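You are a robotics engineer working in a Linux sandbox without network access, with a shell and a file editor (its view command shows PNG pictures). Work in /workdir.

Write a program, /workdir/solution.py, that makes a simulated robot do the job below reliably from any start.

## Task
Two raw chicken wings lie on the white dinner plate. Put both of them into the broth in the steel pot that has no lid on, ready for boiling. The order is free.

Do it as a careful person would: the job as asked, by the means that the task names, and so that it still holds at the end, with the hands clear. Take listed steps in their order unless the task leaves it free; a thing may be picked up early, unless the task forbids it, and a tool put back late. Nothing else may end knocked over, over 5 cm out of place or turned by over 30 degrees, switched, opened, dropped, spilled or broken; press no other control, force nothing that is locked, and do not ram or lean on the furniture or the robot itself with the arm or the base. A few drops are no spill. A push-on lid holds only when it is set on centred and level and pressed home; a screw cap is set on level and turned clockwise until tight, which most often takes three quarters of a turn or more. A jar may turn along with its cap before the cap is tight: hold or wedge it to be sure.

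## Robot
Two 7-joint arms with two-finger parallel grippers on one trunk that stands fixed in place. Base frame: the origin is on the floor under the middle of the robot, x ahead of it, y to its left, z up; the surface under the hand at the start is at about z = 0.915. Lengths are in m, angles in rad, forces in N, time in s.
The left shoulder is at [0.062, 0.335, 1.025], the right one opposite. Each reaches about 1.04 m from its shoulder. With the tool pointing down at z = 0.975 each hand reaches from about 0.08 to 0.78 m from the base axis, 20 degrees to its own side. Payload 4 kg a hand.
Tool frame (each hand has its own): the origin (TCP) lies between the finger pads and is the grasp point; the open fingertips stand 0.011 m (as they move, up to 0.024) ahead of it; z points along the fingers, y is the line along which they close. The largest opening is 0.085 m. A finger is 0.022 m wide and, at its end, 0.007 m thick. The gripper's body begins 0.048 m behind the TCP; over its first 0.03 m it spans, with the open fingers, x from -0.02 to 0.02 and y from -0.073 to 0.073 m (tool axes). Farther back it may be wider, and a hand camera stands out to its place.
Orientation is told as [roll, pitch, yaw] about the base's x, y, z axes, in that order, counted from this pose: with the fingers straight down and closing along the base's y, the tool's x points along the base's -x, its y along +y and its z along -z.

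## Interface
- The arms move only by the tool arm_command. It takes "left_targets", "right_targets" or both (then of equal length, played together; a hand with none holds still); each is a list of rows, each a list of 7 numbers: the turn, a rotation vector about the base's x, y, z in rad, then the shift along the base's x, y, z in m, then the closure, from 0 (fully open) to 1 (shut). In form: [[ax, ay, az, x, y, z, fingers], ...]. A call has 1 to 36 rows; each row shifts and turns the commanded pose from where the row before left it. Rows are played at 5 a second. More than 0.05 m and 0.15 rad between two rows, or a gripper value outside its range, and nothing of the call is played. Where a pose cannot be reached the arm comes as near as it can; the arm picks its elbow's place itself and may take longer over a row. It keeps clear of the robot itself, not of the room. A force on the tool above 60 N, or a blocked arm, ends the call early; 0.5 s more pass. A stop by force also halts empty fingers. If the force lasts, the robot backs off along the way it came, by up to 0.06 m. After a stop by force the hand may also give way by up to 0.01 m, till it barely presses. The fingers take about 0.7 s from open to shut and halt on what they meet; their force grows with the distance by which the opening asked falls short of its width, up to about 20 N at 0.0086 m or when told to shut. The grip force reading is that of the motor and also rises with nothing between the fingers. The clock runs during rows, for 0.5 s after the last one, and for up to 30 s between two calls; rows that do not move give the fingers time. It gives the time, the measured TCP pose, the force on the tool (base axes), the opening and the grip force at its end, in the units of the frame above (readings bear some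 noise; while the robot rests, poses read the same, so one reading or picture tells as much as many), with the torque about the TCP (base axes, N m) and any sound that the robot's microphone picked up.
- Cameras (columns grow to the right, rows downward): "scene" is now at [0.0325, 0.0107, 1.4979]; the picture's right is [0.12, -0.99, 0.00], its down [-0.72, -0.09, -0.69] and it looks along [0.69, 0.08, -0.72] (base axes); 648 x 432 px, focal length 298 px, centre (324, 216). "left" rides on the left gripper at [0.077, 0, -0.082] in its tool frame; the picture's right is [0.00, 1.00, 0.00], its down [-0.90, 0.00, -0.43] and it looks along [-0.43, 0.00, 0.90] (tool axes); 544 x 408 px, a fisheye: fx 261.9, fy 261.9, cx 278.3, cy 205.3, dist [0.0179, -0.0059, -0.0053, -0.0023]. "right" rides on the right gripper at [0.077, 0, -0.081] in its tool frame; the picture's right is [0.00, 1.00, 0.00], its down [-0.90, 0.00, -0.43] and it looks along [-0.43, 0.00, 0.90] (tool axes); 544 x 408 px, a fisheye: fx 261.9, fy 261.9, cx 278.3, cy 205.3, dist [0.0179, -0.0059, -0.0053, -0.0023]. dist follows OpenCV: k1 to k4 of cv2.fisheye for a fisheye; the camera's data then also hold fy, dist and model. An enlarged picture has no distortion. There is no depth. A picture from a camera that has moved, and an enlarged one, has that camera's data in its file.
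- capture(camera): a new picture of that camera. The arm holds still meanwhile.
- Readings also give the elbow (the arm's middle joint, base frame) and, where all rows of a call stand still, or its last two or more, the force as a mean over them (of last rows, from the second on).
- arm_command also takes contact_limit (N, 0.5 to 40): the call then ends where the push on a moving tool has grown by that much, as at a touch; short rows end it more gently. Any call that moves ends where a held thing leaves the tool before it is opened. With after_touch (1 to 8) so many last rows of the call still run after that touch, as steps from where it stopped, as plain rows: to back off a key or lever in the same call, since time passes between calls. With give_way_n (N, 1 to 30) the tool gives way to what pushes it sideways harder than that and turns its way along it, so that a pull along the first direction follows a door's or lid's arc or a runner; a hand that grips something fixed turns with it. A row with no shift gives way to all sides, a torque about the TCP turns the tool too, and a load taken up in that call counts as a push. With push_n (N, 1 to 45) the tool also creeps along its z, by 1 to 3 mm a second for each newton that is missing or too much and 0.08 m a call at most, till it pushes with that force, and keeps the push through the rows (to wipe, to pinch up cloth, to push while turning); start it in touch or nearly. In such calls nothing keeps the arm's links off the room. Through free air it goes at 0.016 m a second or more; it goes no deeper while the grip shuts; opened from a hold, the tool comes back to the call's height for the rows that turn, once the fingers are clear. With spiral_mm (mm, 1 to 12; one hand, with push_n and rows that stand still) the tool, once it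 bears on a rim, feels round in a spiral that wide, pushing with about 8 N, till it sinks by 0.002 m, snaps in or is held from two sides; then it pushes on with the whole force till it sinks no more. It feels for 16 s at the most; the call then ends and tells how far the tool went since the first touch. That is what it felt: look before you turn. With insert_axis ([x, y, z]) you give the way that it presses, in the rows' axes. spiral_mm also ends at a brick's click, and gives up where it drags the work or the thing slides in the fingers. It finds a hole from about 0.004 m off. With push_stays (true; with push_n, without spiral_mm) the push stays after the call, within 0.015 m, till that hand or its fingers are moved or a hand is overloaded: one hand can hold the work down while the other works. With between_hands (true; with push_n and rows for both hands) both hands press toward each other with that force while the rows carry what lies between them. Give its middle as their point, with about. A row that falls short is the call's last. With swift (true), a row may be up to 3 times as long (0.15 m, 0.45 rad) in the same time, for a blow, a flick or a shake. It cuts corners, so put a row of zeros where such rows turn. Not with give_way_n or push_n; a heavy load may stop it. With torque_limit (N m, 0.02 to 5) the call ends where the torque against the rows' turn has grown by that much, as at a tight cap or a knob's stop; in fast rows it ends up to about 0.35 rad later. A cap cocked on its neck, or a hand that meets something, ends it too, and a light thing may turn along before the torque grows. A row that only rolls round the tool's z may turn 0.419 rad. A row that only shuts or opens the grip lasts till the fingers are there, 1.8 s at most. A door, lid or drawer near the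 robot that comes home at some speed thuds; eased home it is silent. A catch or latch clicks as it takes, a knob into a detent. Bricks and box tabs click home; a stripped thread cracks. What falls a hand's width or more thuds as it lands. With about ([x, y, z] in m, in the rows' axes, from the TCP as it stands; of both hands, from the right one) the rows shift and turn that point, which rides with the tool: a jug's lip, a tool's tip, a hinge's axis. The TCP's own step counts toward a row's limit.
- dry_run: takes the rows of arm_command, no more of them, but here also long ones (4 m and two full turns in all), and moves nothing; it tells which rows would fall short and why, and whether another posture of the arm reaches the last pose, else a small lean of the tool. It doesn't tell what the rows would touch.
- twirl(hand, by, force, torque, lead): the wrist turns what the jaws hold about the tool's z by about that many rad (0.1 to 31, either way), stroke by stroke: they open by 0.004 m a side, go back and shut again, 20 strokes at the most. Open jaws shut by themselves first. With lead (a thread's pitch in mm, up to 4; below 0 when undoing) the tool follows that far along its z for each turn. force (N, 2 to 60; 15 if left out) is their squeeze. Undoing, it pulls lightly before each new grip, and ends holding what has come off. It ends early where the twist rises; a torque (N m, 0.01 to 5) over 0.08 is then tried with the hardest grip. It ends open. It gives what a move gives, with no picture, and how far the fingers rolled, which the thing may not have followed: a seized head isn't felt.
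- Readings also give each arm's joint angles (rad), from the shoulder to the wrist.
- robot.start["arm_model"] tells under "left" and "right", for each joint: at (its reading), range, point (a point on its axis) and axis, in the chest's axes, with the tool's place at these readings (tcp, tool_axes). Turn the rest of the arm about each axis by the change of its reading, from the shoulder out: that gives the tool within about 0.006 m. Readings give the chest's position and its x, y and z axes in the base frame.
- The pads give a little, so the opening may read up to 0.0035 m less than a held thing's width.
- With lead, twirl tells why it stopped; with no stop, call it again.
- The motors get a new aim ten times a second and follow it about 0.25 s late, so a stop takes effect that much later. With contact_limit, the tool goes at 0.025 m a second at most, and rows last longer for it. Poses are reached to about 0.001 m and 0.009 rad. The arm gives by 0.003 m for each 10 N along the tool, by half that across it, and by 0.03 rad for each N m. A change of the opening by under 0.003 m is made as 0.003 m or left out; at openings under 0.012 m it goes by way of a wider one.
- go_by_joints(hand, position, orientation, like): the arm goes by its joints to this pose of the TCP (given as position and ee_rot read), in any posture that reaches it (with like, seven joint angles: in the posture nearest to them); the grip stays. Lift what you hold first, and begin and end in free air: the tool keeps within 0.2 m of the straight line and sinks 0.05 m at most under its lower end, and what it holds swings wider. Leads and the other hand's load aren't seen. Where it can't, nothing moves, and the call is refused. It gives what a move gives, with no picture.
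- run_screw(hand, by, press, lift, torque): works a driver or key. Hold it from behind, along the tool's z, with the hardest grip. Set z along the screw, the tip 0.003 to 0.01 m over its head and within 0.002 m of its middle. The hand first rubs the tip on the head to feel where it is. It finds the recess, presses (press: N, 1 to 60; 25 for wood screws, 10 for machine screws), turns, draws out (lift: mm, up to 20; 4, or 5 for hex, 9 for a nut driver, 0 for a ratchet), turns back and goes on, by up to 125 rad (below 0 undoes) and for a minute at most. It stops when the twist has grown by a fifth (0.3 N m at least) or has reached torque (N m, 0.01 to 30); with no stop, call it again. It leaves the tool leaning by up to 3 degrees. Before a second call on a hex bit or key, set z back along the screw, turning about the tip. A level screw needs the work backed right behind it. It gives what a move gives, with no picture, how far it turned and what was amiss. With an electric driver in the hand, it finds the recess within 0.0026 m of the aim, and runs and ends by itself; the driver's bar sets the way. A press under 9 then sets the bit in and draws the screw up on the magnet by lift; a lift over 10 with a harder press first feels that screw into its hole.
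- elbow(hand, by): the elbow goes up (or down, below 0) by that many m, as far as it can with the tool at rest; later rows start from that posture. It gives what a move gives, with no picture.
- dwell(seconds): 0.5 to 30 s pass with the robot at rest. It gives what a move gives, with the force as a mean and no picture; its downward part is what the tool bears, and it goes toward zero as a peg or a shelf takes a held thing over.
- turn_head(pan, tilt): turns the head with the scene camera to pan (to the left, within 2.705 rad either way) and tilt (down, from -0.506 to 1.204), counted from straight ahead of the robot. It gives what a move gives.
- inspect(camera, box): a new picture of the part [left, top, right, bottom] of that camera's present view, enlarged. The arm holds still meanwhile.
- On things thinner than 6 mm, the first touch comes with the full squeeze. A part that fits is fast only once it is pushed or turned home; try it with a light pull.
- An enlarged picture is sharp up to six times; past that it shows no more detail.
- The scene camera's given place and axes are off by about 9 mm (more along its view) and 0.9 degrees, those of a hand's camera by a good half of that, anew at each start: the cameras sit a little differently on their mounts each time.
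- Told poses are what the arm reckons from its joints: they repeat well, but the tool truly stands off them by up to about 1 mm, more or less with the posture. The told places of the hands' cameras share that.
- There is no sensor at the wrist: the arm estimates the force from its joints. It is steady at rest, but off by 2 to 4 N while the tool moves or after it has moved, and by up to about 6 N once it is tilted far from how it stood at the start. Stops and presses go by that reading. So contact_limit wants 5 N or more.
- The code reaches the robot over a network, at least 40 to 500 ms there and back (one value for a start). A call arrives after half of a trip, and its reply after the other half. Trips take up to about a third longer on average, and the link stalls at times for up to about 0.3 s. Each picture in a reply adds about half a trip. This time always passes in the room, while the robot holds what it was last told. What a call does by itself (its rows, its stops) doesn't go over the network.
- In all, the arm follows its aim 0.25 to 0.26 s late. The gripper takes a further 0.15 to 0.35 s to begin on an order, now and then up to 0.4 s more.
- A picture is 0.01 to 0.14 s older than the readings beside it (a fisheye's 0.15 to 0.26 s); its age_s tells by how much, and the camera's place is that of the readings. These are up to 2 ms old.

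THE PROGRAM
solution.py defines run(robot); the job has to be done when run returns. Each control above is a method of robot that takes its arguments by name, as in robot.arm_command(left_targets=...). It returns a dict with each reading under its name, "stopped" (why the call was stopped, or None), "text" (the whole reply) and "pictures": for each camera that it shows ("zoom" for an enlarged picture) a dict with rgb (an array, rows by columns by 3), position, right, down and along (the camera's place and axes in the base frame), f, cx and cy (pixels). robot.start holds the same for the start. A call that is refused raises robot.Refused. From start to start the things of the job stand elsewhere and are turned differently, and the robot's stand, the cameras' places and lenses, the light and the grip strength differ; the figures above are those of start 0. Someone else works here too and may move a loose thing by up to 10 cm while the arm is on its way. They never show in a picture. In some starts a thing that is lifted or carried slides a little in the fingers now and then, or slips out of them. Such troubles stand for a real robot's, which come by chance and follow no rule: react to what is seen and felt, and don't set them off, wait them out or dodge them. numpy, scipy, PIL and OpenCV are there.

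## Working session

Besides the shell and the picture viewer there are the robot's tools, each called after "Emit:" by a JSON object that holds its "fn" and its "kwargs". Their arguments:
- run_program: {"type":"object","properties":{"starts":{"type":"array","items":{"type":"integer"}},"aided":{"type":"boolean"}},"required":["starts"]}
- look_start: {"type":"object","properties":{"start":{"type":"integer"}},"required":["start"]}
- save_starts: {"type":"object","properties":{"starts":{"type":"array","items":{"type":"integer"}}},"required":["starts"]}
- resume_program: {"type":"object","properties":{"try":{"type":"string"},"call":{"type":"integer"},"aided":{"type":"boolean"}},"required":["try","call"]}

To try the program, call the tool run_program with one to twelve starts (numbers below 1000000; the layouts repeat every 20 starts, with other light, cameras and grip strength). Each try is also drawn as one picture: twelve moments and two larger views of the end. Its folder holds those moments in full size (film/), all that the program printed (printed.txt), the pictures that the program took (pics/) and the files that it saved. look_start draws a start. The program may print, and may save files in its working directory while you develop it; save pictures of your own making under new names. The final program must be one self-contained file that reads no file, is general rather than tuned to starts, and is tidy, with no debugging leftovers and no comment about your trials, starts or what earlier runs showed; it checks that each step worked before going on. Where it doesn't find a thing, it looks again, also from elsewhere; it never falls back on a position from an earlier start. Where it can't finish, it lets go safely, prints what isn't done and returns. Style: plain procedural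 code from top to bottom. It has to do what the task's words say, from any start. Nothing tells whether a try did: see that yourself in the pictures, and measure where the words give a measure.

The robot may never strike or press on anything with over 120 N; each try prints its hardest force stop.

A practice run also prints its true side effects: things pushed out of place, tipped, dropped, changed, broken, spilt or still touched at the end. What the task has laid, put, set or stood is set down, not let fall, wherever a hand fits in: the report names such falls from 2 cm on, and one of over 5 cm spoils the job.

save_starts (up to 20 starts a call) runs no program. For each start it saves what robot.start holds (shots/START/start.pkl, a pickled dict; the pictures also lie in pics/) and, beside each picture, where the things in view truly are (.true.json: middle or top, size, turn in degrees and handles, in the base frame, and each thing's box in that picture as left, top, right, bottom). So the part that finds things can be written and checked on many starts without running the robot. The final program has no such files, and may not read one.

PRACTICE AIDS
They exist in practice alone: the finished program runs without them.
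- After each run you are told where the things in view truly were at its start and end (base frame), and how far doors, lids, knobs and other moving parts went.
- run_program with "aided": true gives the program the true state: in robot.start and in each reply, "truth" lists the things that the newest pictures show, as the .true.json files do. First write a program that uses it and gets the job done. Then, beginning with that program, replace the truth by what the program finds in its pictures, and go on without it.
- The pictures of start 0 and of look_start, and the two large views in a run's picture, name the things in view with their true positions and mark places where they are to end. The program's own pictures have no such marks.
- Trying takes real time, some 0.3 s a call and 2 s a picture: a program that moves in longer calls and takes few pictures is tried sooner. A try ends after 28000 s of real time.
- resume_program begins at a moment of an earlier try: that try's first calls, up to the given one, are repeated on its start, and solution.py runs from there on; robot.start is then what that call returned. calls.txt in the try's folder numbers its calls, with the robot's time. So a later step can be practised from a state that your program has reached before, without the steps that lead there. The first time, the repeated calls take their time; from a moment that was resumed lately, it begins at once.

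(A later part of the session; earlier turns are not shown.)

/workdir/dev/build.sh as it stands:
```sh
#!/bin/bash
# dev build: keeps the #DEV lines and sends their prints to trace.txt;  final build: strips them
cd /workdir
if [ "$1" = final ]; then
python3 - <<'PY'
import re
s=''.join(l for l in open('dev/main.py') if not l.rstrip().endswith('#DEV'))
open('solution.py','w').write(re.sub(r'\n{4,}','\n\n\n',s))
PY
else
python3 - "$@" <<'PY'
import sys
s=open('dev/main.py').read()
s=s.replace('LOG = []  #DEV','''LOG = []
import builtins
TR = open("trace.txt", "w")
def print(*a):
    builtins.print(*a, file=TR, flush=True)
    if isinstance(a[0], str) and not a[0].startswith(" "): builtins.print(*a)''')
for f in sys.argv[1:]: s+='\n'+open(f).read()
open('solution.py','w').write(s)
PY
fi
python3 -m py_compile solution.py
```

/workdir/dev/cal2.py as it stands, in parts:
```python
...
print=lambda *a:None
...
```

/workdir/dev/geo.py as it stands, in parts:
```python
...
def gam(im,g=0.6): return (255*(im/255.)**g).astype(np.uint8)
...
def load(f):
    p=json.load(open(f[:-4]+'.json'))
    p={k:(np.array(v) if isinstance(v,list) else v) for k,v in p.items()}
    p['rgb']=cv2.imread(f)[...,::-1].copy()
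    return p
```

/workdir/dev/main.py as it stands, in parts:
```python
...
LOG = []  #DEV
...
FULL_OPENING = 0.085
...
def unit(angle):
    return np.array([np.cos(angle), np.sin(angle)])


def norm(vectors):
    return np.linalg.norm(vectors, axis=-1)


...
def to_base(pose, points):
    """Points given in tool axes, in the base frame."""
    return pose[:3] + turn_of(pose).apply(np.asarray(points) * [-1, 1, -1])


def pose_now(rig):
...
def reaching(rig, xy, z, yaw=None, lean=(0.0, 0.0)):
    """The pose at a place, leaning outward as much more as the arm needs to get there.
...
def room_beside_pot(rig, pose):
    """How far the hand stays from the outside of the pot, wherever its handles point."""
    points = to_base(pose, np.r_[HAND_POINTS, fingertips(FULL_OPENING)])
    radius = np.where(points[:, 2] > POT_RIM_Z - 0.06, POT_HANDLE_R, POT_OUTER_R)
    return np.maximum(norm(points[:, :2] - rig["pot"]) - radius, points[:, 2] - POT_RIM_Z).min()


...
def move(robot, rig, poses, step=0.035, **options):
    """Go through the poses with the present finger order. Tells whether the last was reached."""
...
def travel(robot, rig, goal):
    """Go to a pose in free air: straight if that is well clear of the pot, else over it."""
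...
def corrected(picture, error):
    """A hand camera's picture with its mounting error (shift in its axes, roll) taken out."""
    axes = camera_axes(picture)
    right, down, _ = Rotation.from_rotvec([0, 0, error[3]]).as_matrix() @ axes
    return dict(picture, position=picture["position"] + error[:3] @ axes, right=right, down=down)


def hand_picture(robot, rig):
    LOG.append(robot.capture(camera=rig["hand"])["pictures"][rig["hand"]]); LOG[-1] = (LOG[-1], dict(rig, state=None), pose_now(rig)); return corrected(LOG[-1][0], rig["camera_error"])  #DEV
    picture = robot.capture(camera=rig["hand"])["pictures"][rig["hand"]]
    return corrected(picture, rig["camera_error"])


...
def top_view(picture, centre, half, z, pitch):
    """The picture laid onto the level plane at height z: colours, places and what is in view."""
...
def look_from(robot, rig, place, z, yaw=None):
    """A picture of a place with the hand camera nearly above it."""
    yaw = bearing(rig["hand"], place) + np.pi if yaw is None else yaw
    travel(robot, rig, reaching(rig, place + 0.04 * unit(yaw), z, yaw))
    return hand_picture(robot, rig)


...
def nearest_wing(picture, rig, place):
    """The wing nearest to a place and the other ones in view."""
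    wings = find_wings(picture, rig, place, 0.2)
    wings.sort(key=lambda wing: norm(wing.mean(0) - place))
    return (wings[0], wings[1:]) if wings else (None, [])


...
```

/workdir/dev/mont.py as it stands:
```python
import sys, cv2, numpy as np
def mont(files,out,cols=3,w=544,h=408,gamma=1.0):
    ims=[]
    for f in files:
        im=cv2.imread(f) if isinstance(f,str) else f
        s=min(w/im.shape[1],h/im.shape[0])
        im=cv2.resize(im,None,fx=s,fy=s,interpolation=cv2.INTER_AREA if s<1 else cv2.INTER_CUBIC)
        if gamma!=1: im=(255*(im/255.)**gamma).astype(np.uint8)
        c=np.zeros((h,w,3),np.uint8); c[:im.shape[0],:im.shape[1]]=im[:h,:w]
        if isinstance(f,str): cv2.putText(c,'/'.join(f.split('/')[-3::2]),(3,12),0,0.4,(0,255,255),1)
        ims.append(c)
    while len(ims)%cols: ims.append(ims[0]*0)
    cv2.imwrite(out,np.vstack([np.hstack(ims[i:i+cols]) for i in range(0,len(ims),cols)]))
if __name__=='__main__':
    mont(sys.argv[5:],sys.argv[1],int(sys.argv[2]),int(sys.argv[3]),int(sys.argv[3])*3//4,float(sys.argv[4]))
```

```bash
cd /workdir && cat -n dev/main.py | sed -n 360,760p
```

```text
   360	    """The pose at the height where the closing fingertips just clear the plate or the counter."""
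   361	    tips = to_base(pose, np.r_[fingertips(opening), fingertips(0.7 * width)])
   362	    return pose + [0, 0, 0.002 - (tips[:, 2] - support_height(rig, tips[:, :2])).min(), 0, 0, 0]
   363	
   364	
   365	def grips_on(wing, others):
   366	    """Ways to pinch a wing's outline: (merit, middle, yaw, width, opening)."""
   367	    centre = wing.mean(0)
   368	    found = []
   369	    size = 201
   370	    for yaw in np.radians(np.arange(0, 180, 5)):
   371	        axes = np.array([unit(yaw), unit(yaw + np.pi / 2)])
   372	        own, taken = np.zeros((2, size, size), np.uint8)
   373	        for grid, places in ((own, wing), (taken, np.concatenate([wing] + others))):
   374	            cells = np.round((places - centre) @ axes.T * 1000).astype(int) + size // 2
   375	            grid[tuple(cells[((cells >= 0) & (cells < size)).all(1)].T)] = 1
   376	            grid[:] = cv2.morphologyEx(grid, cv2.MORPH_CLOSE, disc(1))
   377	        for at in range(size // 2 - 40, size // 2 + 41, 2):
   378	            blocked = np.r_[0, taken[at - 13:at + 14].any(0), 0]
   379	            bounds = np.flatnonzero(np.diff(blocked)).reshape(-1, 2)
   380	            for k, (low, high) in enumerate(bounds):
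   381	                width = high - low
   382	                gaps = (low - bounds[k - 1, 1] if k else 99, bounds[k + 1, 0] - high if k + 1 < len(bounds) else 99)
   383	                if not 20 <= width <= 76 or min(gaps) < 9:
   384	                    continue
   385	                play = [min((gap - 7) / 2, 8, (84 - width) / 2) for gap in gaps]
   386	                fill = own[at - 11:at + 12, low:high].mean()
   387	                across = (low - play[0] + high + play[1] - 1) / 2 - size // 2
   388	                lever = np.hypot(at - size // 2, 0.5 * across)
   389	                merit = (10 * fill - 0.06 * lever + 0.25 * min(*play, 6)
   390	                         - 0.1 * max(0, 36 - width) - 0.05 * max(0, width - 55))
   391	                middle = centre + np.array([at - size // 2, across]) @ axes / 1000
   392	                if fill > 0.6:
   393	                    found.append((merit, middle, yaw, width / 1000, (width + sum(play)) / 1000))
   394	    return sorted(found, key=lambda grip: -grip[0])
   395	
   396	
   397	def plan_grasp(rig, wing, others):
   398	    """The best grip that the hand has room for and that has not failed before, or None.
   399	    Near the pot the hand leans away from it."""
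   400	    leans = [(0.0, 0.0), (0.2, 0.0)] + [(size, aside) for size in (0.4, 0.6, 0.8) for aside in (0.0, 0.8, -0.8)]
   401	    best = None
   402	    for merit, middle, heading, width, opening in grips_on(wing, others):
   403	        if best and merit < best["merit"]:
   404	            break
   405	        merit -= sum(0.8 for xy, yaw in rig["failed_grips"]
   406	                     if norm(xy - middle) < 0.012 and abs(np.sin(yaw - heading)) < 0.3)
   407	        outward = bearing(rig["hand"], middle)
   408	        to_pot = np.arctan2(*(rig["pot"] - middle)[::-1])
   409	        for half_turn in (0, np.pi):
   410	            yaw = outward + (heading + half_turn - outward) % (2 * np.pi)
   411	            if abs(yaw - outward - np.pi) > 2.5:
   412	                continue
   413	            toward_camera = (wing.mean(0) - middle) @ -unit(yaw)
   414	            upright = merit - 0.05 * abs(yaw - pose_now(rig)[3]) + 10 * min(toward_camera, 0)
   415	            for size, aside in leans:
   416	                if best and upright - 2 * size < best["merit"]:
   417	                    break
   418	                pose = reaching(rig, middle, WING_Z + 0.01, yaw, size * unit(to_pot + aside))
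   419	                pose = lowered(rig, pose, opening, width)
   420	                if room_beside_pot(rig, pose) > 0.005 and to_base(pose, HAND_POINTS)[:, 2].min() > PLATE_Z + 0.004:
   421	                    outline = (wing[::21] - middle) @ np.array([-unit(yaw), unit(yaw + np.pi / 2)]).T
   422	                    outline = outline[norm(outline) < 0.075]
   423	                    best = {"merit": upright - 2 * size, "pose": pose, "width": width, "opening": opening,
   424	                            "outline": np.c_[outline, np.full(len(outline), 0.008)]}
   425	    if best: print("   grasp", round(best["merit"], 2), best["pose"].round(3), best["width"], best["opening"])  #DEV
   426	    return best
   427	
   428	
   429	def plan_set_down(rig, grasp, avoid):
   430	    """Poses that lead down to a free spot on the pot's floor with the hand clear of the wall."""
   431	    pot = rig["pot"]
   432	    outward = bearing(rig["hand"], pot)
   433	    ahead, aside = unit(outward), unit(outward + np.pi / 2)
   434	    steps = np.arange(-70, 71) * 0.002
   435	    floor = np.dstack(np.meshgrid(steps, steps, indexing="ij"))
   436	    if len(rig["in_pot"]):
   437	        taken = np.zeros(floor.shape[:2], bool)
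   438	        taken[tuple(np.round(rig["in_pot"] / 0.002).astype(int).T + 70)] = True
   439	        layouts = [taken]
   440	    else:
   441	        layouts = [(abs(floor @ ahead) < 0.06) & (side * floor @ aside > 0.005) for side in (1, -1)]
   442	    offsets = floor[44:97:2, 44:97:2].reshape(-1, 2)
   443	    load = np.r_[grasp["outline"], fingertips(grasp["width"] + 0.004)]
   444	    best_merit, best = -np.inf, None
   445	    for taken in layouts:
   446	        free = (ndimage.distance_transform_edt(~taken) - ndimage.distance_transform_edt(taken)) * 0.002
   447	        for twist in np.radians([0, 20, -20, 40, -40, 65, -65, 90, -90]):
   448	            for tilt in (0.0, 0.15, -0.15, 0.28, -0.28):
   449	                lean = 0.15 * ahead + tilt * aside
   450	                way = [reaching(rig, pot, z, outward + np.pi + twist, lean) for z in (1.14, 1.06, 1.0, 0.945)]
   451	                points = np.concatenate([to_base(pose, HAND_POINTS) for pose in way])
   452	                points = points[points[:, 2] < POT_RIM_Z + 0.015, :2] - pot
   453	                hand_room = POT_INNER_R - norm(offsets[:, None] + points).max(1)
   454	                spots = offsets[:, None] + to_base(way[-1], load)[:, :2] - pot
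   455	                wall_room = POT_INNER_R - norm(spots).max(1)
   456	                cells = np.clip(np.round(spots / 0.002).astype(int) + 70, 0, 140)
   457	                gap = free[cells[..., 0], cells[..., 1]].min(1)
   458	                merit = (np.minimum(gap, 0.010) + 1.5 * np.minimum(hand_room, 0.016) + 0.1 * hand_room
   459	                         + np.minimum(wall_room, 0.012) - 0.005 * abs(twist) - 0.005 * abs(tilt))
   460	                for spot in avoid:
   461	                    merit -= 0.01 * (norm(offsets + pot - spot) < 0.015)
   462	                merit[(hand_room < 0.009) | (wall_room < 0.004)] = -np.inf
   463	                k = merit.argmax()
   464	                if merit[k] > best_merit:
   465	                    best_merit, best = merit[k], [pose + np.r_[offsets[k], 0, 0, 0, 0] for pose in way]
   466	                    info = (offsets[k], round(twist, 2), tilt, "gap", gap[k].round(3), "hand", hand_room[k].round(3), "wall", wall_room[k].round(3))  #DEV
   467	    if best: print("   set down", *info)  #DEV
   468	    return best
   469	
   470	
   471	# ---------------------------------------------------------------- steps of the job
   472	
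   473	def survey(robot, rig):
   474	    """Find plate and pot with the head camera, turning the head if need be. Tells whether it did."""
   475	    for hand in SIDE:
   476	        park(robot, rig, hand)
   477	    for pan, tilt in ((0.0, 0.78), (0.25, 0.7), (-0.25, 0.7), (0.0, 0.95), (0.55, 0.8), (-0.55, 0.8)):
   478	        robot.turn_head(pan=pan, tilt=tilt)
   479	        picture = robot.capture(camera="scene")["pictures"]["scene"]
   480	        plate = find_plate(picture, (0.55, 0.0), 0.65, 0.003)
   481	        pot = None if plate is None else find_pot(picture, (0.55, 0.0), 0.65, 0.003, plate[1])
   482	        if pot is not None:
   483	            rig.update(plate=plate[0], pot=pot)
   484	            return True
   485	    return False
   486	
   487	
   488	def look_from(robot, rig, place, z, yaw=None):
   489	    """A picture of a place with the hand camera nearly above it."""
   490	    yaw = bearing(rig["hand"], place) + np.pi if yaw is None else yaw
   491	    travel(robot, rig, reaching(rig, place + 0.04 * unit(yaw), z, yaw))
   492	    return hand_picture(robot, rig)
   493	
   494	
   495	def look_at_plate(robot, rig):
   496	    for z in (1.15, 1.22):
   497	        picture = look_from(robot, rig, rig["plate"], z)
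   498	        plate = find_plate(picture, rig["plate"], 0.3, 0.002)
   499	        if plate:
   500	            rig["plate"], rig["white"] = plate
   501	            return picture
   502	    return None
   503	
   504	
   505	def calibrate(robot, rig):
   506	    """Hold the open fingers before the plate to learn how the hand camera really sits."""
   507	    for z, turn in ((1.05, 0.0), (1.03, 0.6), (1.04, -0.6)):
   508	        if look_at_plate(robot, rig) is None:
   509	            continue
   510	        yaw = bearing(rig["hand"], rig["plate"]) + np.pi + turn
   511	        travel(robot, rig, reaching(rig, rig["plate"] - 0.05 * unit(yaw), z, yaw))
   512	        error, fit = fit_camera_error(hand_picture(robot, rig), pose_now(rig), grip_reading(rig)[0])
   513	        if fit > 0.55:
   514	            rig["camera_error"] = error
   515	            return
   516	
   517	
   518	def look_at_pot(robot, rig):
   519	    """Hover over the pot and find its rim, following it if it has been moved."""
   520	    for z in (TRAVEL_Z, TRAVEL_Z, TRAVEL_Z + 0.03, TRAVEL_Z + 0.03):
   521	        loaded = holding(rig)
   522	        outward = unit(bearing(rig["hand"], rig["pot"]))
   523	        arrived = travel(robot, rig, reaching(rig, rig["pot"] - 0.035 * outward, z, lean=0.35 * outward))
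   524	        if loaded and not holding(rig):
   525	            return None
   526	        picture = hand_picture(robot, rig)
   527	        pot = find_pot(picture, rig["pot"], 0.3, 0.0015, (2 if loaded else 1.3) * rig["white"])
   528	        if pot is not None:
   529	            moved, rig["pot"] = norm(pot - rig["pot"]), pot
   530	            if arrived and moved < 0.03:
   531	                return picture
   532	    return None
   533	
   534	
   535	def wings_at_plate(robot, rig):
   536	    picture = look_at_plate(robot, rig)
   537	    return [] if picture is None else find_wings(picture, rig, rig["plate"], 0.2)
   538	
   539	
   540	def wings_on_the_way(robot, rig):
   541	    """Look for a wing that has been moved off the plate or has fallen between plate and pot."""
   542	    between = (rig["plate"] + rig["pot"]) / 2
   543	    aside = unit(np.arctan2(*(rig["pot"] - rig["plate"])[::-1]) + np.pi / 2)
   544	    for place in (between, between + 0.15 * aside, between - 0.15 * aside):
   545	        wings = find_wings(look_from(robot, rig, place, TRAVEL_Z), rig, place, 0.25)
   546	        if wings:
   547	            return wings
   548	    return []
   549	
   550	
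   551	def nearest_wing(picture, rig, place):
   552	    """The wing nearest to a place and the other ones in view."""
   553	    wings = find_wings(picture, rig, place, 0.2)
   554	    wings.sort(key=lambda wing: norm(wing.mean(0) - place))
   555	    return (wings[0], wings[1:]) if wings else (None, [])
   556	
   557	
   558	def still_there(wing, later, spot):
   559	    """Whether the part of a wing round a spot is covered by its outline in a later picture."""
   560	    part = wing[norm(wing - spot) < 0.025][::10]
   561	    return later is not None and np.mean(norm(part[:, None] - later[::5]).min(1) < 0.004) > 0.75
   562	
   563	
   564	def lower_to(robot, rig, goal):
   565	    """Go down gently and ease off at a touch. Tells whether the fingers got low enough to grip."""
   566	    if not move(robot, rig, [goal], 0.005, contact_limit=6):
   567	        move(robot, rig, [pose_now(rig) + [0, 0, 0.004, 0, 0, 0]])
   568	    return pose_now(rig)[2] < goal[2] + 0.014
   569	
   570	
   571	def draw_off_wall(robot, rig, grasp):
   572	    """Where the plate's wall keeps the fingers high, slide the wing inward and reach deeper round it."""
   573	    here, opening = pose_now(rig), min(grasp["opening"], grasp["width"] + 0.006)
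   574	    inward = np.r_[rig["plate"] - here[:2], 0, 0, 0, 0] / norm(rig["plate"] - here[:2])
   575	    options = [lowered(rig, here + shift * inward, opening, grasp["width"]) for shift in np.arange(9) * 0.005]
   576	    deep = min(options, key=lambda pose: pose[2] + 0.1 * norm(pose[:2] - here[:2]))
   577	    if deep[2] < here[2] - 0.005:
   578	        set_fingers(robot, rig, 0.85 * grasp["width"])
   579	        move(robot, rig, [np.r_[deep[:2], here[2:]]], 0.005)
   580	        set_fingers(robot, rig, opening)
   581	        lower_to(robot, rig, deep)
   582	
   583	
   584	def pick_up(robot, rig, wing):
   585	    """Look closely at a wing, pinch it and lift it a little. Gives the grasp, or None."""
   586	    grasp = plan_grasp(rig, wing, [])
   587	    yaw = grasp["pose"][3] if grasp else None
   588	    place = wing.mean(0)
   589	    z = 1.07 if norm(place - rig["pot"]) > 0.27 else 1.16
   590	    picture = look_from(robot, rig, place, z, yaw)
   591	    plate = find_plate(picture, rig["plate"], 0.3, 0.002)
   592	    if plate:
   593	        rig["plate"] = plate[0]
   594	    wing, others = nearest_wing(picture, rig, place)
   595	    if wing is None or norm(wing.mean(0) - place) > 0.035:
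   596	        return None
   597	    grasp = plan_grasp(rig, wing, others)
   598	    if grasp is None:
   599	        return None
   600	    goal = grasp["pose"]
   601	    back = np.r_[to_base(goal, [0, 0, -1]) - goal[:3], 0, 0, 0]
   602	    rig["opening"] = grasp["opening"]
   603	    if not (travel(robot, rig, goal + 0.10 * back) and move(robot, rig, [goal + 0.065 * back], 0.02)):
   604	        return None
   605	    if not still_there(wing, nearest_wing(hand_picture(robot, rig), rig, place)[0], goal[:2]):
   606	        move(robot, rig, [goal + 0.10 * back])
   607	        return None
   608	    if lower_to(robot, rig, goal):
   609	        if in_well(rig, goal):
   610	            draw_off_wall(robot, rig, grasp)
   611	        set_fingers(robot, rig, 0.8 * grasp["width"])
   612	        squeeze(robot, rig)
   613	        for lift in (0.025, 0.075):
   614	            if holding(rig) and squeeze(robot, rig):
   615	                move(robot, rig, [pose_now(rig) + lift * back], lift / 4)
   616	        if holding(rig) and squeeze(robot, rig):
   617	            return grasp
   618	        set_fingers(robot, rig, grasp["opening"])
   619	    rig["failed_grips"].append((goal[:2], goal[3]))
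   620	    move(robot, rig, [goal + 0.10 * back], 0.02)
   621	    return None
   622	
   623	
   624	def lay_in_pot(robot, rig, grasp):
   625	    """Carry the wing to the pot, lower it until it rests on the floor, let go and come out."""
   626	    avoid = []
   627	    for attempt in range(4):
   628	        if look_at_pot(robot, rig) is None or not squeeze(robot, rig):
   629	            return
   630	        way = plan_set_down(rig, grasp, avoid)
   631	        if way is None:
   632	            return
   633	        top = reaching(rig, way[0][:2], TRAVEL_Z - 0.02, way[0][3], way[0][4:])
   634	        if not move(robot, rig, [top, way[0]], 0.025):
   635	            continue
   636	        pot = find_pot(hand_picture(robot, rig), rig["pot"], 0.3, 0.0015, 2 * rig["white"])
   637	        if pot is not None and norm(pot - rig["pot"]) > 0.007:
   638	            move(robot, rig, [top])
   639	            continue
   640	        if move(robot, rig, way[1:3], 0.01, contact_limit=8):
   641	            move(robot, rig, [way[3] - [0, 0, 0.005, 0, 0, 0]], 0.005, contact_limit=6)
   642	        if holding(rig) and pose_now(rig)[2] < POT_FLOOR_Z + (0.045 if attempt < 2 else 0.07):
   643	            set_fingers(robot, rig, grasp["width"] + 0.008)
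   644	        avoid.append(way[3][:2])
   645	        move(robot, rig, [pose for pose in way[::-1] if pose[2] > pose_now(rig)[2] + 0.02] + [top], 0.015)
   646	        if not holding(rig):
   647	            return
   648	
   649	
   650	def put_on_plate(robot, rig, place):
   651	    """Set the wing that is in the hand down on the plate."""
   652	    if travel(robot, rig, reaching(rig, place, 1.04)) and holding(rig):
   653	        move(robot, rig, [reaching(rig, place, WING_Z + 0.008)], 0.005, contact_limit=6)
   654	        set_fingers(robot, rig, grip_reading(rig)[0] + 0.025)
   655	        move(robot, rig, [reaching(rig, place, 1.04)], 0.02)
   656	
   657	
   658	def next_wing(rig, wings):
   659	    """Wings in the plate's well go first, and of these the more spread one, which needs more room."""
   660	    return max(wings, key=lambda wing: (in_well(rig, wing.mean(0)), min(cv2.minAreaRect(np.float32(wing))[1])))
   661	
   662	
   663	def do_job(robot, rig):
   664	    """Gives None when both wings lie in the broth, else what is left undone."""
   665	    if not survey(robot, rig):
   666	        return "the plate and the open pot were not found, no wing was moved"
   667	    hand = rig["hand"] = "left" if rig["pot"][1] > -0.03 else "right"
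   668	    rig["state"] = robot.go_by_joints(hand=hand, position=[0.34, 0.36 * SIDE[hand], 1.22],
   669	                                      orientation=[0, 0, np.pi], like=ELBOW_UP)
   670	    calibrate(robot, rig)
   671	    if rig["white"] is None:
   672	        return "the hand camera did not find the plate, no wing was moved"
   673	    count, pot_seen = 0, False
   674	    for _ in range(MOST_ROUNDS):
   675	        rig["opening"] = FULL_OPENING
   676	        if not pot_seen:
   677	            picture = look_at_pot(robot, rig)
   678	            if picture is None:
   679	                survey(robot, rig)
   680	                continue
   681	            rig["in_pot"], count = find_wings_in_pot(picture, rig["pot"])
   682	        wings = wings_at_plate(robot, rig)
   683	        if count >= 2 and not any(norm(wing.mean(0) - rig["plate"]) < PLATE_R for wing in wings):
   684	            return None
   685	        wings = wings or wings_on_the_way(robot, rig)
   686	        grasp = pick_up(robot, rig, next_wing(rig, wings)) if wings else None
   687	        pot_seen = bool(wings)
   688	        if grasp is None:
   689	            continue
   690	        # A grip taken beside the plate's rim or the pot is shallow: the wing is gripped anew on the plate.
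   691	        if in_well(rig, grasp["pose"]):
   692	            lay_in_pot(robot, rig, grasp)
   693	            pot_seen = False
   694	        if holding(rig):
   695	            put_on_plate(robot, rig, grasp["pose"][:2] if in_well(rig, grasp["pose"]) else rig["plate"])
   696	    return f"only {count} of the two wings could be seen in the broth"
   697	
   698	
   699	def note(rig, what):  #DEV
   700	    s, h = rig["state"], rig["hand"]  #DEV
   701	    extra = [k for k in s if not k.startswith(("left_", "right_", "chest", "head", "left joints", "right joints", "t", "stopped", "pictures"))]  #DEV
   702	    print(s["t"], what, pose_now(rig).round(3), s[h + "_force"], round(rig["opening"], 4), *grip_reading(rig), (s["stopped"] or "")[:110], [(k, s[k]) for k in extra] or "")  #DEV
   703	
   704	
   705	def run(robot):
   706	    rig = {"state": robot.start, "hand": None, "opening": FULL_OPENING, "camera_error": np.zeros(4),
   707	           "white": None, "failed_grips": []}
   708	    try:
   709	        undone = do_job(robot, rig)
   710	    except robot.Refused as refusal:
   711	        undone = f"the robot refused a call ({refusal})"
   712	    try:
   713	        if rig["hand"]:
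   714	            if holding(rig):
   715	                put_on_plate(robot, rig, rig["plate"])
   716	            travel(robot, rig, reaching(rig, (0.38, 0.33 * SIDE[rig["hand"]]), TRAVEL_Z))
   717	    except robot.Refused as refusal:
   718	        print(f"The hand could not be taken clear ({refusal}).")
   719	    pickle.dump(LOG, open("log.pkl", "wb"))  #DEV
   720	    print(f"Not done: {undone}." if undone else "Both wings lie in the broth.")
```

```bash
cd /workdir && ls runs | tail -30; python3 dev/summ.py 011; cat dev/last.py; cat dev/tr.sh; for s in 27 30 32; do echo == $s; grep -E "TEST|grasp|blob" runs/011_start$s/trace.txt | tail -32 | cut -c1-150; done
```

```text
008_start21
008_start22
008_start23
008_start24
008_start25
008_start26
009_start21
009_start22
009_start23
009_start24
009_start25
009_start26
010_start27
010_start28
010_start29
010_start30
010_start31
010_start32
010_start33
010_start34
010_start35
010_start36
010_start37
010_start38
011_start27
011_start28
011_start29
011_start30
011_start31
011_start32
011_start27 237.8 pot[] g(0.329,-0.103)>(0.326,-0.101) slide t42.5 z0.972 (0.0284, 15.8)->(0.0281, 12.6) TEST drop at 0.45 [ 0.474 -0.033  1.2  ] heard', 'thud')] pot[] g(0.415,-0.118)>(0.415,-0.117) touch0.948 pot[43] Not done
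011_start28 422.5 pot[] g(0.327,-0.052)>(0.326,-0.054) TEST drop at 0.52 [0.493 0.022 1.199] heard', 'thud')] pot[] g(0.417,-0.067)>(0.414,-0.069) touch0.95 pot[41] g(0.472,0.023)>(0.478,0.032)>(0.47,0.024)>(0.475,0.034) touch0.97 g(0.474,0.022)>(0.474,0.034) touch0.97 g(0.486,0.019)>(0.486,0.026)>(0.483,0.013)>(0.477,0.022)>(0.486,0.012)>(0.49,0.02)>(0.487,0.006)>(0.485,0.066) touch0.957 g(0.353,-0.066)>(0.352,-0.067) TEST drop at 0.5 [0.502 0.014 1.199] heard', 'thud')] pot[42] g(0.451,0.006)>(0.444,-0.)>(0.358,-0.062)>(0.362,-0.068) touch0.948 pot[85] Both win
011_start29 269.8 pot[] g(0.327,0.)>(0.327,-0.002) TEST drop at 0.56 [0.507 0.079 1.2  ] heard', 'thud')] pot[] g(0.417,-0.019)>(0.415,-0.021) touch0.949 pot[41] g(0.513,0.033)>(0.516,0.031) touch0.981 g(0.515,0.031)>(0.513,0.028) SLIP t147.0 [0.514, 0.027, 0.969] g(0.524,0.035)>(0.524,0.036) touch0.968 g(0.376,-0.031)>(0.377,-0.038) TEST drop at 0.34 [0.468 0.022 1.201] heard', 'thud')] pot[42] g(0.343,-0.073)>(0.341,-0.074) touch0.947 pot[49, 40] Both win
011_start30 428.3 pot[] g(0.326,-0.106)>(0.324,-0.104) TEST drop at 0.5 [ 0.487 -0.03   1.2  ] heard', 'thud')] pot[] g(0.415,-0.117)>(0.413,-0.119) touch0.95 pot[50] g(0.491,-0.015)>(0.491,-0.013)>(0.481,-0.023)>(0.483,-0.026)>(0.48,-0.024)>(0.482,-0.033)>(0.484,-0.032)>(0.478,-0.02)>(0.481,-0.024)>(0.481,-0.038) touch0.96 g(0.483,-0.037)>(0.483,-0.013)>(0.482,-0.036)>(0.481,-0.013)>(0.482,-0.036)>(0.483,-0.013) SLIP t274.7 [0.473, -0.004, 0.983] g(0.476,-0.006)>(0.474,0.006) SLIP t298.8 [0.436, 0.038, 1.032] g(0.439,0.066)>(0.438,0.073)>(0.354,-0.111)>(0.357,-0.113) TEST drop at 0.5 [ 0.504 -0.034  1.2  ] heard', 'thud')] pot[50] g(0.485,-0.031)>(0.486,-0.029)>(0.498,-0.05)>(0.506,-0.055)>(0.503,-0.045)>(0.502,-0.037) slide t412.7 z0.965 (0.0533, 10.7)->(0.0509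, 4.2) SLIP t413.7 [0.493, -0.041, 0.966] Not done
011_start31 337.6 pot[] g(0.327,-0.051)>(0.325,-0.052) TEST drop at 0.33 [ 0.432 -0.004  1.199] heard', 'thud')] pot[] g(0.407,-0.085)>(0.403,-0.078) touch0.949 pot[43] g(0.438,0.01)>(0.423,-0.01) TEST drop at 0.46 [0.512 0.022 1.199] heard', 'thud')] pot[43] g(0.489,0.017)>(0.483,0.019)>(0.508,0.003)>(0.512,0.005)>(0.493,0.032)>(0.51,0.005)>(0.506,-0.016)>(0.507,-0.011)>(0.507,-0.016)>(0.507,-0.008)>(0.494,0.013)>(0.493,0.011)>(0.357,-0.063)>(0.352,-0.065) touch0.951 pot[41, 43] Both win
011_start32 363.2 pot[] g(0.325,0.001)>(0.325,-0.003) TEST drop at 0.49 [0.483 0.068 1.2  ] heard', 'thud')] pot[] g(0.414,-0.02)>(0.413,-0.017) touch0.951 pot[50] g(0.525,0.028)>(0.521,0.025) touch0.976 g(0.521,0.032)>(0.522,0.032) touch0.974 g(0.539,0.053)>(0.526,0.025)>(0.335,-0.001)>(0.355,-0.018) slide t196.2 z0.967 (0.0436, 13.4)->(0.0452, 9.7) TEST drop at 0.52 [0.509 0.066 1.2  ] heard', 'thud')] pot[48] g(0.509,0.041)>(0.509,0.045)>(0.511,0.067)>(0.511,0.073)>(0.51,0.068)>(0.512,0.071)>(0.509,0.071)>(0.512,0.074)>(0.515,0.063)>(0.512,0.072)>(0.505,0.067)>(0.506,0.065)>(0.506,0.064)>(0.506,0.065) Not done
import pickle,sys,numpy as np,cv2
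sys.path.insert(0,'dev')
from mont import mont
from geo import gam
L=pickle.load(open(sys.argv[1]+'/log.pkl','rb'))
ims=[]
for i in map(int,sys.argv[2:]):
    im=gam(L[i][0]['rgb'][...,::-1].copy(),0.7); cv2.putText(im,f'{i} {L[i][2].round(2)}',(3,14),0,0.5,(0,255,255),1); ims.append(im)
mont(ims,'dev/o.png',3,544,408)
#!/bin/bash
grep -vE "ring" $1/trace.txt | sed -e 's/stopped in row \([0-9]*\) (left hand): /STOP /; s/the force on the tool changed.*/touch/; s/; the commanded.*//; s/  */ /g' | cut -c1-150
== 27
   blob [ 0.413 -0.117] 45 0.116 [-0.3, 0.22, 0.19]
   blob [0.538 0.01 ] 35 0.091 [-0.39, 0.3, 0.26]
   blob [0.536 0.006] 22 0.089 [-0.32, 0.28, 0.25]
   blob [0.56  0.122] 24 0.18 [-0.89, 0.27, 0.37]
   blob [0.537 0.01 ] 34 0.091 [-0.41, 0.3, 0.26]
   blob [0.551 0.071] 59 0.252 [-0.76, 0.26, 0.31]
   blob [0.538 0.011] 34 0.092 [-0.38, 0.3, 0.26]
   blob [0.549 0.073] 51 0.253 [-0.81, 0.27, 0.32]
   blob [0.537 0.01 ] 34 0.091 [-0.39, 0.3, 0.26]
   blob [0.536 0.006] 21 0.088 [-0.34, 0.28, 0.26]
   blob [0.538 0.01 ] 34 0.093 [-0.39, 0.3, 0.26]
   blob [0.549 0.066] 54 0.249 [-0.82, 0.27, 0.32]
   blob [0.537 0.01 ] 34 0.091 [-0.39, 0.3, 0.27]
   blob [0.552 0.069] 63 0.25 [-0.72, 0.27, 0.32]
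   blob [0.538 0.01 ] 34 0.091 [-0.39, 0.3, 0.26]
   blob [0.536 0.007] 21 0.089 [-0.29, 0.28, 0.25]
   blob [0.559 0.114] 31 0.189 [-0.87, 0.27, 0.37]
   blob [0.537 0.01 ] 34 0.091 [-0.39, 0.3, 0.27]
   blob [0.552 0.074] 65 0.249 [-0.72, 0.26, 0.32]
   blob [0.538 0.011] 34 0.092 [-0.4, 0.3, 0.26]
   blob [0.55  0.069] 54 0.249 [-0.78, 0.27, 0.32]
   blob [0.537 0.01 ] 34 0.092 [-0.39, 0.3, 0.26]
   blob [0.552 0.073] 65 0.251 [-0.73, 0.26, 0.32]
   blob [0.538 0.01 ] 34 0.091 [-0.39, 0.3, 0.26]
   blob [0.552 0.07 ] 63 0.252 [-0.73, 0.27, 0.32]
   blob [0.537 0.01 ] 34 0.091 [-0.38, 0.3, 0.26]
   blob [0.551 0.069] 61 0.251 [-0.78, 0.27, 0.32]
   blob [0.538 0.011] 34 0.092 [-0.4, 0.3, 0.26]
   blob [0.537 0.008] 22 0.089 [-0.33, 0.28, 0.25]
   blob [0.561 0.122] 24 0.178 [-0.88, 0.27, 0.37]
   blob [0.537 0.01 ] 34 0.092 [-0.39, 0.3, 0.26]
   blob [0.55  0.068] 61 0.25 [-0.76, 0.27, 0.32]
== 30
   blob [ 0.477 -0.018] 38 0.086 [-0.31, 0.27, 0.2]
   blob [ 0.479 -0.012] 28 0.088 [-0.36, 0.27, 0.25]
   grasp 9.22 [ 0.476 -0.006  0.953  1.571  0.394  0.068] 0.047 0.063
   blob [ 0.479 -0.01 ] 28 0.085 [-0.39, 0.28, 0.25]
   grasp 9.0 [ 0.474  0.006  0.958  2.094  0.465 -0.38 ] 0.038 0.054
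   blob [ 0.476 -0.006] 23 0.082 [-0.55, 0.29, 0.25]
   blob [0.429 0.044] 43 0.084 [-0.55, 0.28, 0.24]
   grasp 9.8 [0.439 0.066 0.94  1.92  0.    0.   ] 0.039 0.053
   blob [0.428 0.05 ] 44 0.086 [-0.42, 0.29, 0.27]
   grasp 9.34 [0.438 0.073 0.94  1.92  0.    0.   ] 0.039 0.0515
   blob [0.429 0.051] 42 0.084 [-0.36, 0.29, 0.26]
   blob [ 0.351 -0.138] 47 0.085 [-0.17, 0.25, 0.17]
   grasp 9.13 [ 0.354 -0.111  0.947  2.182  0.     0.   ] 0.041 0.053
   blob [ 0.353 -0.138] 48 0.086 [-0.14, 0.24, 0.17]
   grasp 9.28 [ 0.357 -0.113  0.947  2.182  0.     0.   ] 0.041 0.053
   blob [ 0.353 -0.137] 47 0.091 [-0.12, 0.24, 0.17]
TEST drop at 0.5 [ 0.504 -0.034  1.2  ]
   blob [ 0.499 -0.046] 32 0.082 [-0.3, 0.23, 0.15]
   grasp 8.2 [ 0.485 -0.031  0.976  2.618  0.575  0.172] 0.038 0.054
   blob [ 0.502 -0.046] 34 0.081 [-0.33, 0.23, 0.17]
   grasp 8.39 [ 0.486 -0.029  0.975  2.705  0.576  0.168] 0.038 0.054
   blob [ 0.501 -0.046] 31 0.081 [-0.39, 0.23, 0.13]
   blob [ 0.499 -0.048] 32 0.083 [-0.31, 0.24, 0.16]
   grasp 8.36 [ 0.498 -0.05   0.964  2.531  0.553 -0.232] 0.056 0.072
   blob [ 0.504 -0.047] 34 0.082 [-0.24, 0.24, 0.17]
   grasp 8.01 [ 0.506 -0.055  0.964  2.531  0.562 -0.21 ] 0.063 0.079
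   blob [ 0.503 -0.046] 31 0.08 [-0.33, 0.24, 0.14]
   blob [ 0.499 -0.043] 35 0.08 [-0.37, 0.25, 0.19]
   grasp 8.1 [ 0.503 -0.045  0.943  0.     0.37   0.152] 0.074 0.084
   blob [ 0.502 -0.036] 35 0.079 [-0.34, 0.25, 0.19]
   grasp 8.56 [ 0.502 -0.037  0.943  0.     0.376  0.137] 0.074 0.084
   blob [ 0.498 -0.034] 33 0.077 [-0.23, 0.26, 0.2]
== 32
   grasp 7.03 [ 0.509  0.071  0.965  2.443  0.716 -0.357] 0.065 0.081
   blob [0.526 0.062] 42 0.084 [-0.43, 0.28, 0.24]
   grasp 6.66 [ 0.512  0.074  0.965  2.443  0.713 -0.363] 0.065 0.081
   blob [0.521 0.06 ] 31 0.082 [-0.72, 0.24, 0.16]
   blob [ 0.64  -0.106] 78 0.123 [0.02, 0.29, 0.08]
   blob [0.522 0.059] 48 0.086 [-0.26, 0.28, 0.24]
   grasp 7.5 [ 0.515  0.063  0.964  2.531  0.734 -0.319] 0.072 0.084
   blob [0.348 0.185] 30 0.084 [-0.52, 0.14, 0.12]
   blob [0.526 0.063] 45 0.085 [-0.19, 0.28, 0.24]
   blob [0.567 0.219] 19 0.098 [-0.59, 0.31, 0.44]
   grasp 6.93 [ 0.512  0.072  0.965  2.443  0.716 -0.357] 0.066 0.082
   blob [0.521 0.061] 33 0.086 [-0.68, 0.25, 0.18]
   blob [ 0.642 -0.107] 79 0.127 [0.0, 0.3, 0.08]
   blob [0.532 0.072] 44 0.085 [-0.32, 0.29, 0.27]
   grasp 4.39 [0.505 0.067 0.942 0.175 0.376 0.136] 0.067 0.083
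   blob [0.528 0.074] 36 0.078 [-0.45, 0.29, 0.26]
   blob [ 0.613 -0.101] 26 0.071 [-0.07, 0.3, 0.06]
   blob [0.534 0.073] 44 0.085 [-0.31, 0.29, 0.27]
   blob [0.355 0.195] 23 0.074 [-0.53, 0.14, 0.12]
   blob [0.536 0.077] 34 0.078 [-0.32, 0.28, 0.26]
   blob [0.557 0.205] 33 0.158 [-0.68, 0.31, 0.45]
   blob [0.533 0.072] 44 0.085 [-0.31, 0.29, 0.27]
   grasp 4.11 [0.506 0.065 0.941 0.262 0.374 0.142] 0.069 0.084
   blob [0.528 0.074] 37 0.082 [-0.26, 0.28, 0.25]
   blob [0.533 0.072] 44 0.087 [-0.31, 0.29, 0.27]
   grasp 3.96 [0.506 0.064 0.941 0.262 0.374 0.143] 0.07 0.084
   blob [0.528 0.074] 35 0.079 [-0.4, 0.28, 0.25]
   blob [ 0.609 -0.1  ] 20 0.071 [0.0, 0.28, 0.06]
   blob [0.533 0.073] 44 0.085 [-0.31, 0.29, 0.27]
   grasp 3.96 [0.506 0.065 0.941 0.262 0.374 0.141] 0.07 0.084
   blob [0.528 0.075] 35 0.079 [-0.47, 0.28, 0.26]
   blob [ 0.612 -0.099] 24 0.066 [-0.07, 0.28, 0.06]
```

```bash
cd /workdir && python3 - <<'PY'
import pickle,sys,numpy as np,cv2
sys.path.insert(0,'dev'); 
import importlib.util
spec=importlib.util.spec_from_file_location('m','dev/main.py'); m=importlib.util.module_from_spec(spec); spec.loader.exec_module(m)
from geo import gam
ims=[]
for s in (27,28,29,30,31,32):
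    L=pickle.load(open(f'runs/011_start{s}/log.pkl','rb'))
    n=0
    for i,(p,rig,pose) in enumerate(L):
        if rig.get('white') is None: continue
        mid=(rig['plate']+rig['pot'])/2
        if abs(pose[2]-1.16)<0.005 and np.linalg.norm(pose[:2]-mid)<0.12 or (s==27 and i==len(L)-3):
            n+=1
            if n in (1,4):
                rgb,xy,seen=m.top_view(m.corrected(p,rig['camera_error']),mid,0.25,0.93,0.0012)
                im=gam(np.clip(rgb,0,255).astype(np.uint8)[::-1,::-1,::-1].copy(),0.7)
                cv2.putText(im,f'{s} {i}',(3,14),0,0.5,(0,255,255),1)
                ims.append(im)
while len(ims)%4: ims.append(ims[0]*0)
cv2.imwrite('dev/o.png',np.vstack([np.hstack(ims[k:k+4]) for k in range(0,len(ims),4)]))
PY
```

```text
(no output)
```

View /workdir/dev/o.png

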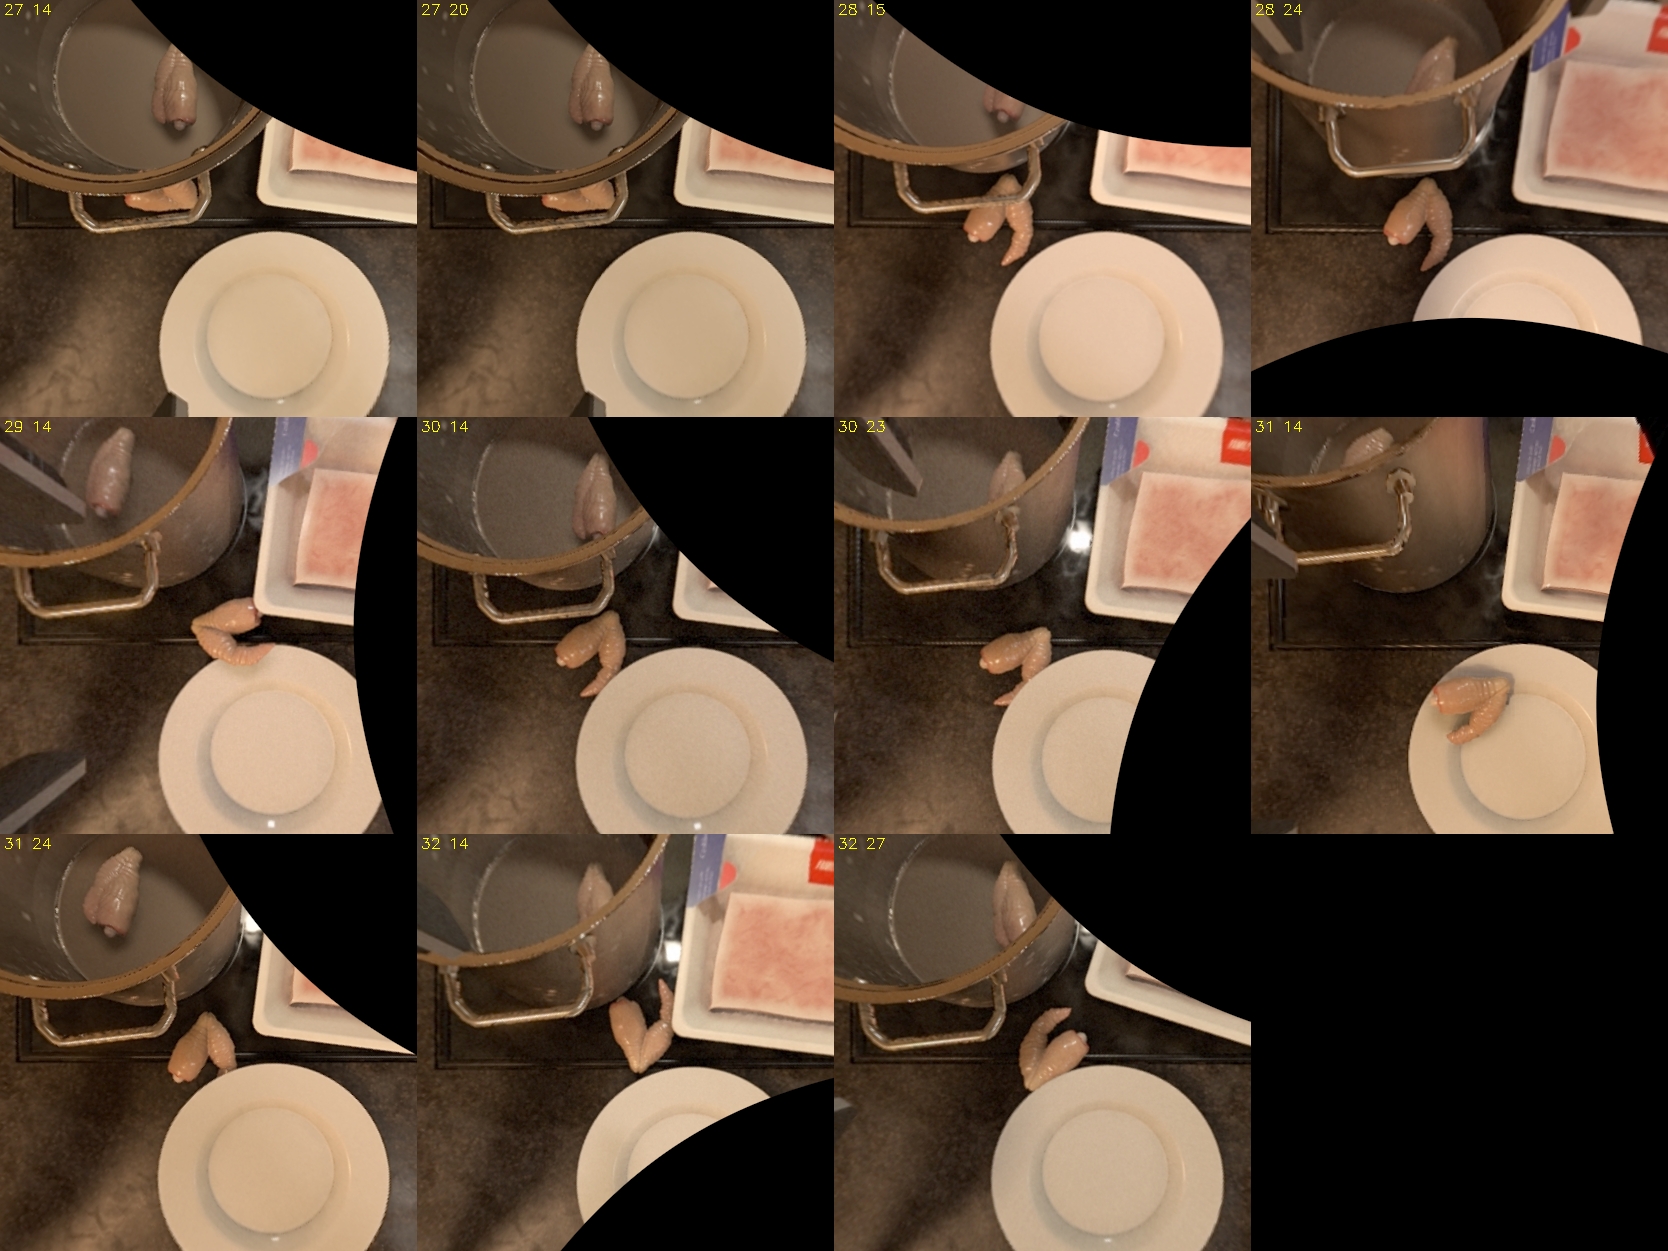

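```bash
cd /workdir && for s in 27 30 32 29 31; do echo == $s; grep -n "capture" runs/011_start$s/calls.txt | sed -n '15,16p;25,26p' | cut -c1-100; done; head -5 runs/011_start30/calls.txt | cut -c1-150; python3 - <<'PY'
import pickle,numpy as np
for s,i in ((27,14),(30,14),(32,14),(29,14),(31,24)):
    L=pickle.load(open(f'runs/011_start{s}/log.pkl','rb'))
    r=L[i][1]; print(s,{k:(np.round(r[k],4).tolist()) for k in ('plate','pot','white','camera_error')},L[i][2].round(3))
PY
grep -n -i "fric" -r shots/*/pics/*.true.json | head -3
```

```text
== 27
57:57 108.8 s capture
59:59 114.9 s capture
77:77 152.8 s capture
79:79 158.7 s capture
== 30
57:57 97.2 s capture
59:59 99.2 s capture
102:102 162.7 s capture
105:105 168.2 s capture
== 32
57:57 106.3 s capture
59:59 110.4 s capture
98:98 181.5 s capture
101:101 185.0 s capture
== 29
57:57 107.7 s capture
59:59 110.4 s capture
102:102 188.7 s capture
105:105 192.3 s capture
== 31
57:57 99.8 s capture
59:59 102.8 s capture
109:109 179.0 s capture
111:111 182.2 s capture
1 1.4 s arm_command
2 3.1 s arm_command
3 4.3 s turn_head
4 4.3 s capture
5 13.0 s go_by_joints
27 {'plate': [0.363, -0.12], 'pot': [0.6835, 0.033], 'white': [210.02490234375, 169.08689880371094, 124.39360046386719], 'camera_error': [0.004, -0.001, -0.002, 0.0]} [ 0.505  0.033  1.16   2.55  -0.003 -0.008]
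30 {'plate': [0.359, -0.121], 'pot': [0.682, 0.03], 'white': [183.63670349121094, 147.15719604492188, 112.58789825439453], 'camera_error': [0.002, -0.0005, -0.011, 0.0]} [ 0.465  0.018  1.16   2.353 -0.004 -0.004]
32 {'plate': [0.361, -0.022], 'pot': [0.6835, 0.132], 'white': [197.37060546875, 162.18069458007812, 125.9468002319336], 'camera_error': [0.0005, -0.001, 0.0045, 0.0]} [ 0.562  0.057  1.161  0.524  0.079 -0.052]
29 {'plate': [0.361, -0.02], 'pot': [0.679, 0.132], 'white': [214.6083984375, 169.4375, 130.841796875], 'camera_error': [-0.004, 0.003, -0.0055, -0.005]} [ 0.513  0.069  1.16   1.572 -0.007  0.002]
31 {'plate': [0.36, -0.071], 'pot': [0.6805, 0.081], 'white': [202.5937957763672, 156.54440307617188, 112.10549926757812], 'camera_error': [0.0015, -0.0075, -0.002, 0.01]} [ 4.780e-01  3.900e-02  1.160e+00  2.351e+00 -4.000e-03 -1.000e-03]
```

```bash
cd /workdir && cat > dev/t_pin.py <<'EOF'
def run(robot):
    rig = {"state": robot.start, "hand": "left", "opening": FULL_OPENING, "failed_grips": [],
           'plate': np.array([0.359, -0.121]), 'pot': np.array([0.682, 0.03]), 'white': np.array([183.6, 147.2, 112.6]), 'camera_error': np.array([0.002, -0.0005, -0.011, 0.0])}
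    rig["state"] = robot.dwell(seconds=0.5)
    place = np.array([0.49, -0.015])
    for k in range(3):
        rig["opening"] = FULL_OPENING
        picture = look_from(robot, rig, place - [0.08, 0], 1.16)
        wing, _ = nearest_wing(picture, rig, place)
        place = wing.mean(0)
        print("wing", place.round(3))
        spot = wing[np.argmax([np.sum(norm(wing[::5] - p) < 0.02) - 1000 * norm(p - place) for p in wing[::7]]) * 7]
        way = unit(2.1)
        to_pot = np.arctan2(*(rig["pot"] - spot)[::-1])
        for size in np.arange(9) * 0.1:
            pose = reaching(rig, spot, 0.95, to_pot + np.pi, size * unit(to_pot))
            pose[:3] += np.r_[spot, 0.93] - to_base(pose, [0, 0, 0.024])
            if room_beside_pot(rig, pose) > 0.005: break
        back = np.r_[to_base(pose, [0, 0, -1]) - pose[:3], 0, 0, 0]
        rig["opening"] = 0.0
        up = np.array([0, 0, 0.035, 0, 0, 0])
        travel(robot, rig, pose + up + 0.05 * back)
        move(robot, rig, [pose + up], 0.02)
        move(robot, rig, [pose], 0.005, contact_limit=6)
        move(robot, rig, [pose_now(rig) + np.r_[0.08 * way, 0, 0, 0, 0]], 0.008)
        hand_picture(robot, rig)
        move(robot, rig, [pose_now(rig) + 0.1 * back], 0.02)
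    pickle.dump(LOG, open("log.pkl", "wb"))
EOF
dev/build.sh dev/t_pin.py; ls runs/011_start30
```

```text
calls.txt
film
film.png
log.pkl
pics
printed.txt
solution.py
trace.txt
```

Emit:
{"fn": "resume_program", "kwargs": {"try": "011_start30", "call": 57}}

```text
start 30: the program ran to its end; ended at 138 s after 25 calls; force stops 0; side effects: none; picture: runs/012_start30/film.png
truly, at the start (base frame, m): chicken wing middle [0.414, -0.12, 0.938]; stock pot middle [0.68, 0.033, 1.003], turned -90.0 degrees; chicken wing middle [0.317, -0.122, 0.936]; dinner plate middle [0.36, -0.12, 0.927], turned -90.0 degrees; salt canister lid middle [0.789, 0.327, 1.06], turned -28.0 degrees; trivet middle [0.62, 0.64, 0.924], turned -90.0 degrees; red salt canister middle [0.789, 0.327, 0.989], turned -28.0 degrees
truly, at the end (base frame, m): stock pot middle [0.68, 0.033, 1.003], turned -90.0 degrees; chicken wing middle [0.387, 0.196, 0.929]; dinner plate middle [0.36, -0.12, 0.927], turned -90.0 degrees; foam meat tray middle [0.623, -0.281, 0.938], turned -97.0 degrees; soaked meat pad middle [0.622, -0.283, 0.922], its own corners [[0.566, -0.141, 0.921], [0.529, -0.397, 0.921], [0.669, -0.42, 0.928], [0.708, -0.168, 0.925]], 100% lying open; salt canister lid middle [0.789, 0.327, 1.06], turned -28.0 degrees; red salt canister middle [0.789, 0.327, 0.989], turned -28.0 degrees
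truly, parts that move: top pantry drawers pan drawer slides from 0 (shut) to 475 (open) mm: 0 at the start, 0 to 0 on the way, 0 at the end; left rear knob turns from 180 (shut) to 0 (open) degrees: 180 at the start, 180 to 180 on the way, 180 at the end; left front knob turns from 180 (shut) to 0 (open) degrees: 180 at the start, 180 to 180 on the way, 180 at the end; middle pantry drawers pan drawer slides from 0 (shut) to 475 (open) mm: 0 at the start, 0 to 0 on the way, 0 at the end; timer start button slides from 0 (shut) to 4 (open) mm: -0 at the start, -0 to -0 on the way, -0 at the end
wing [ 0.491 -0.008]
wing [0.451 0.059]
wing [0.419 0.124]
```

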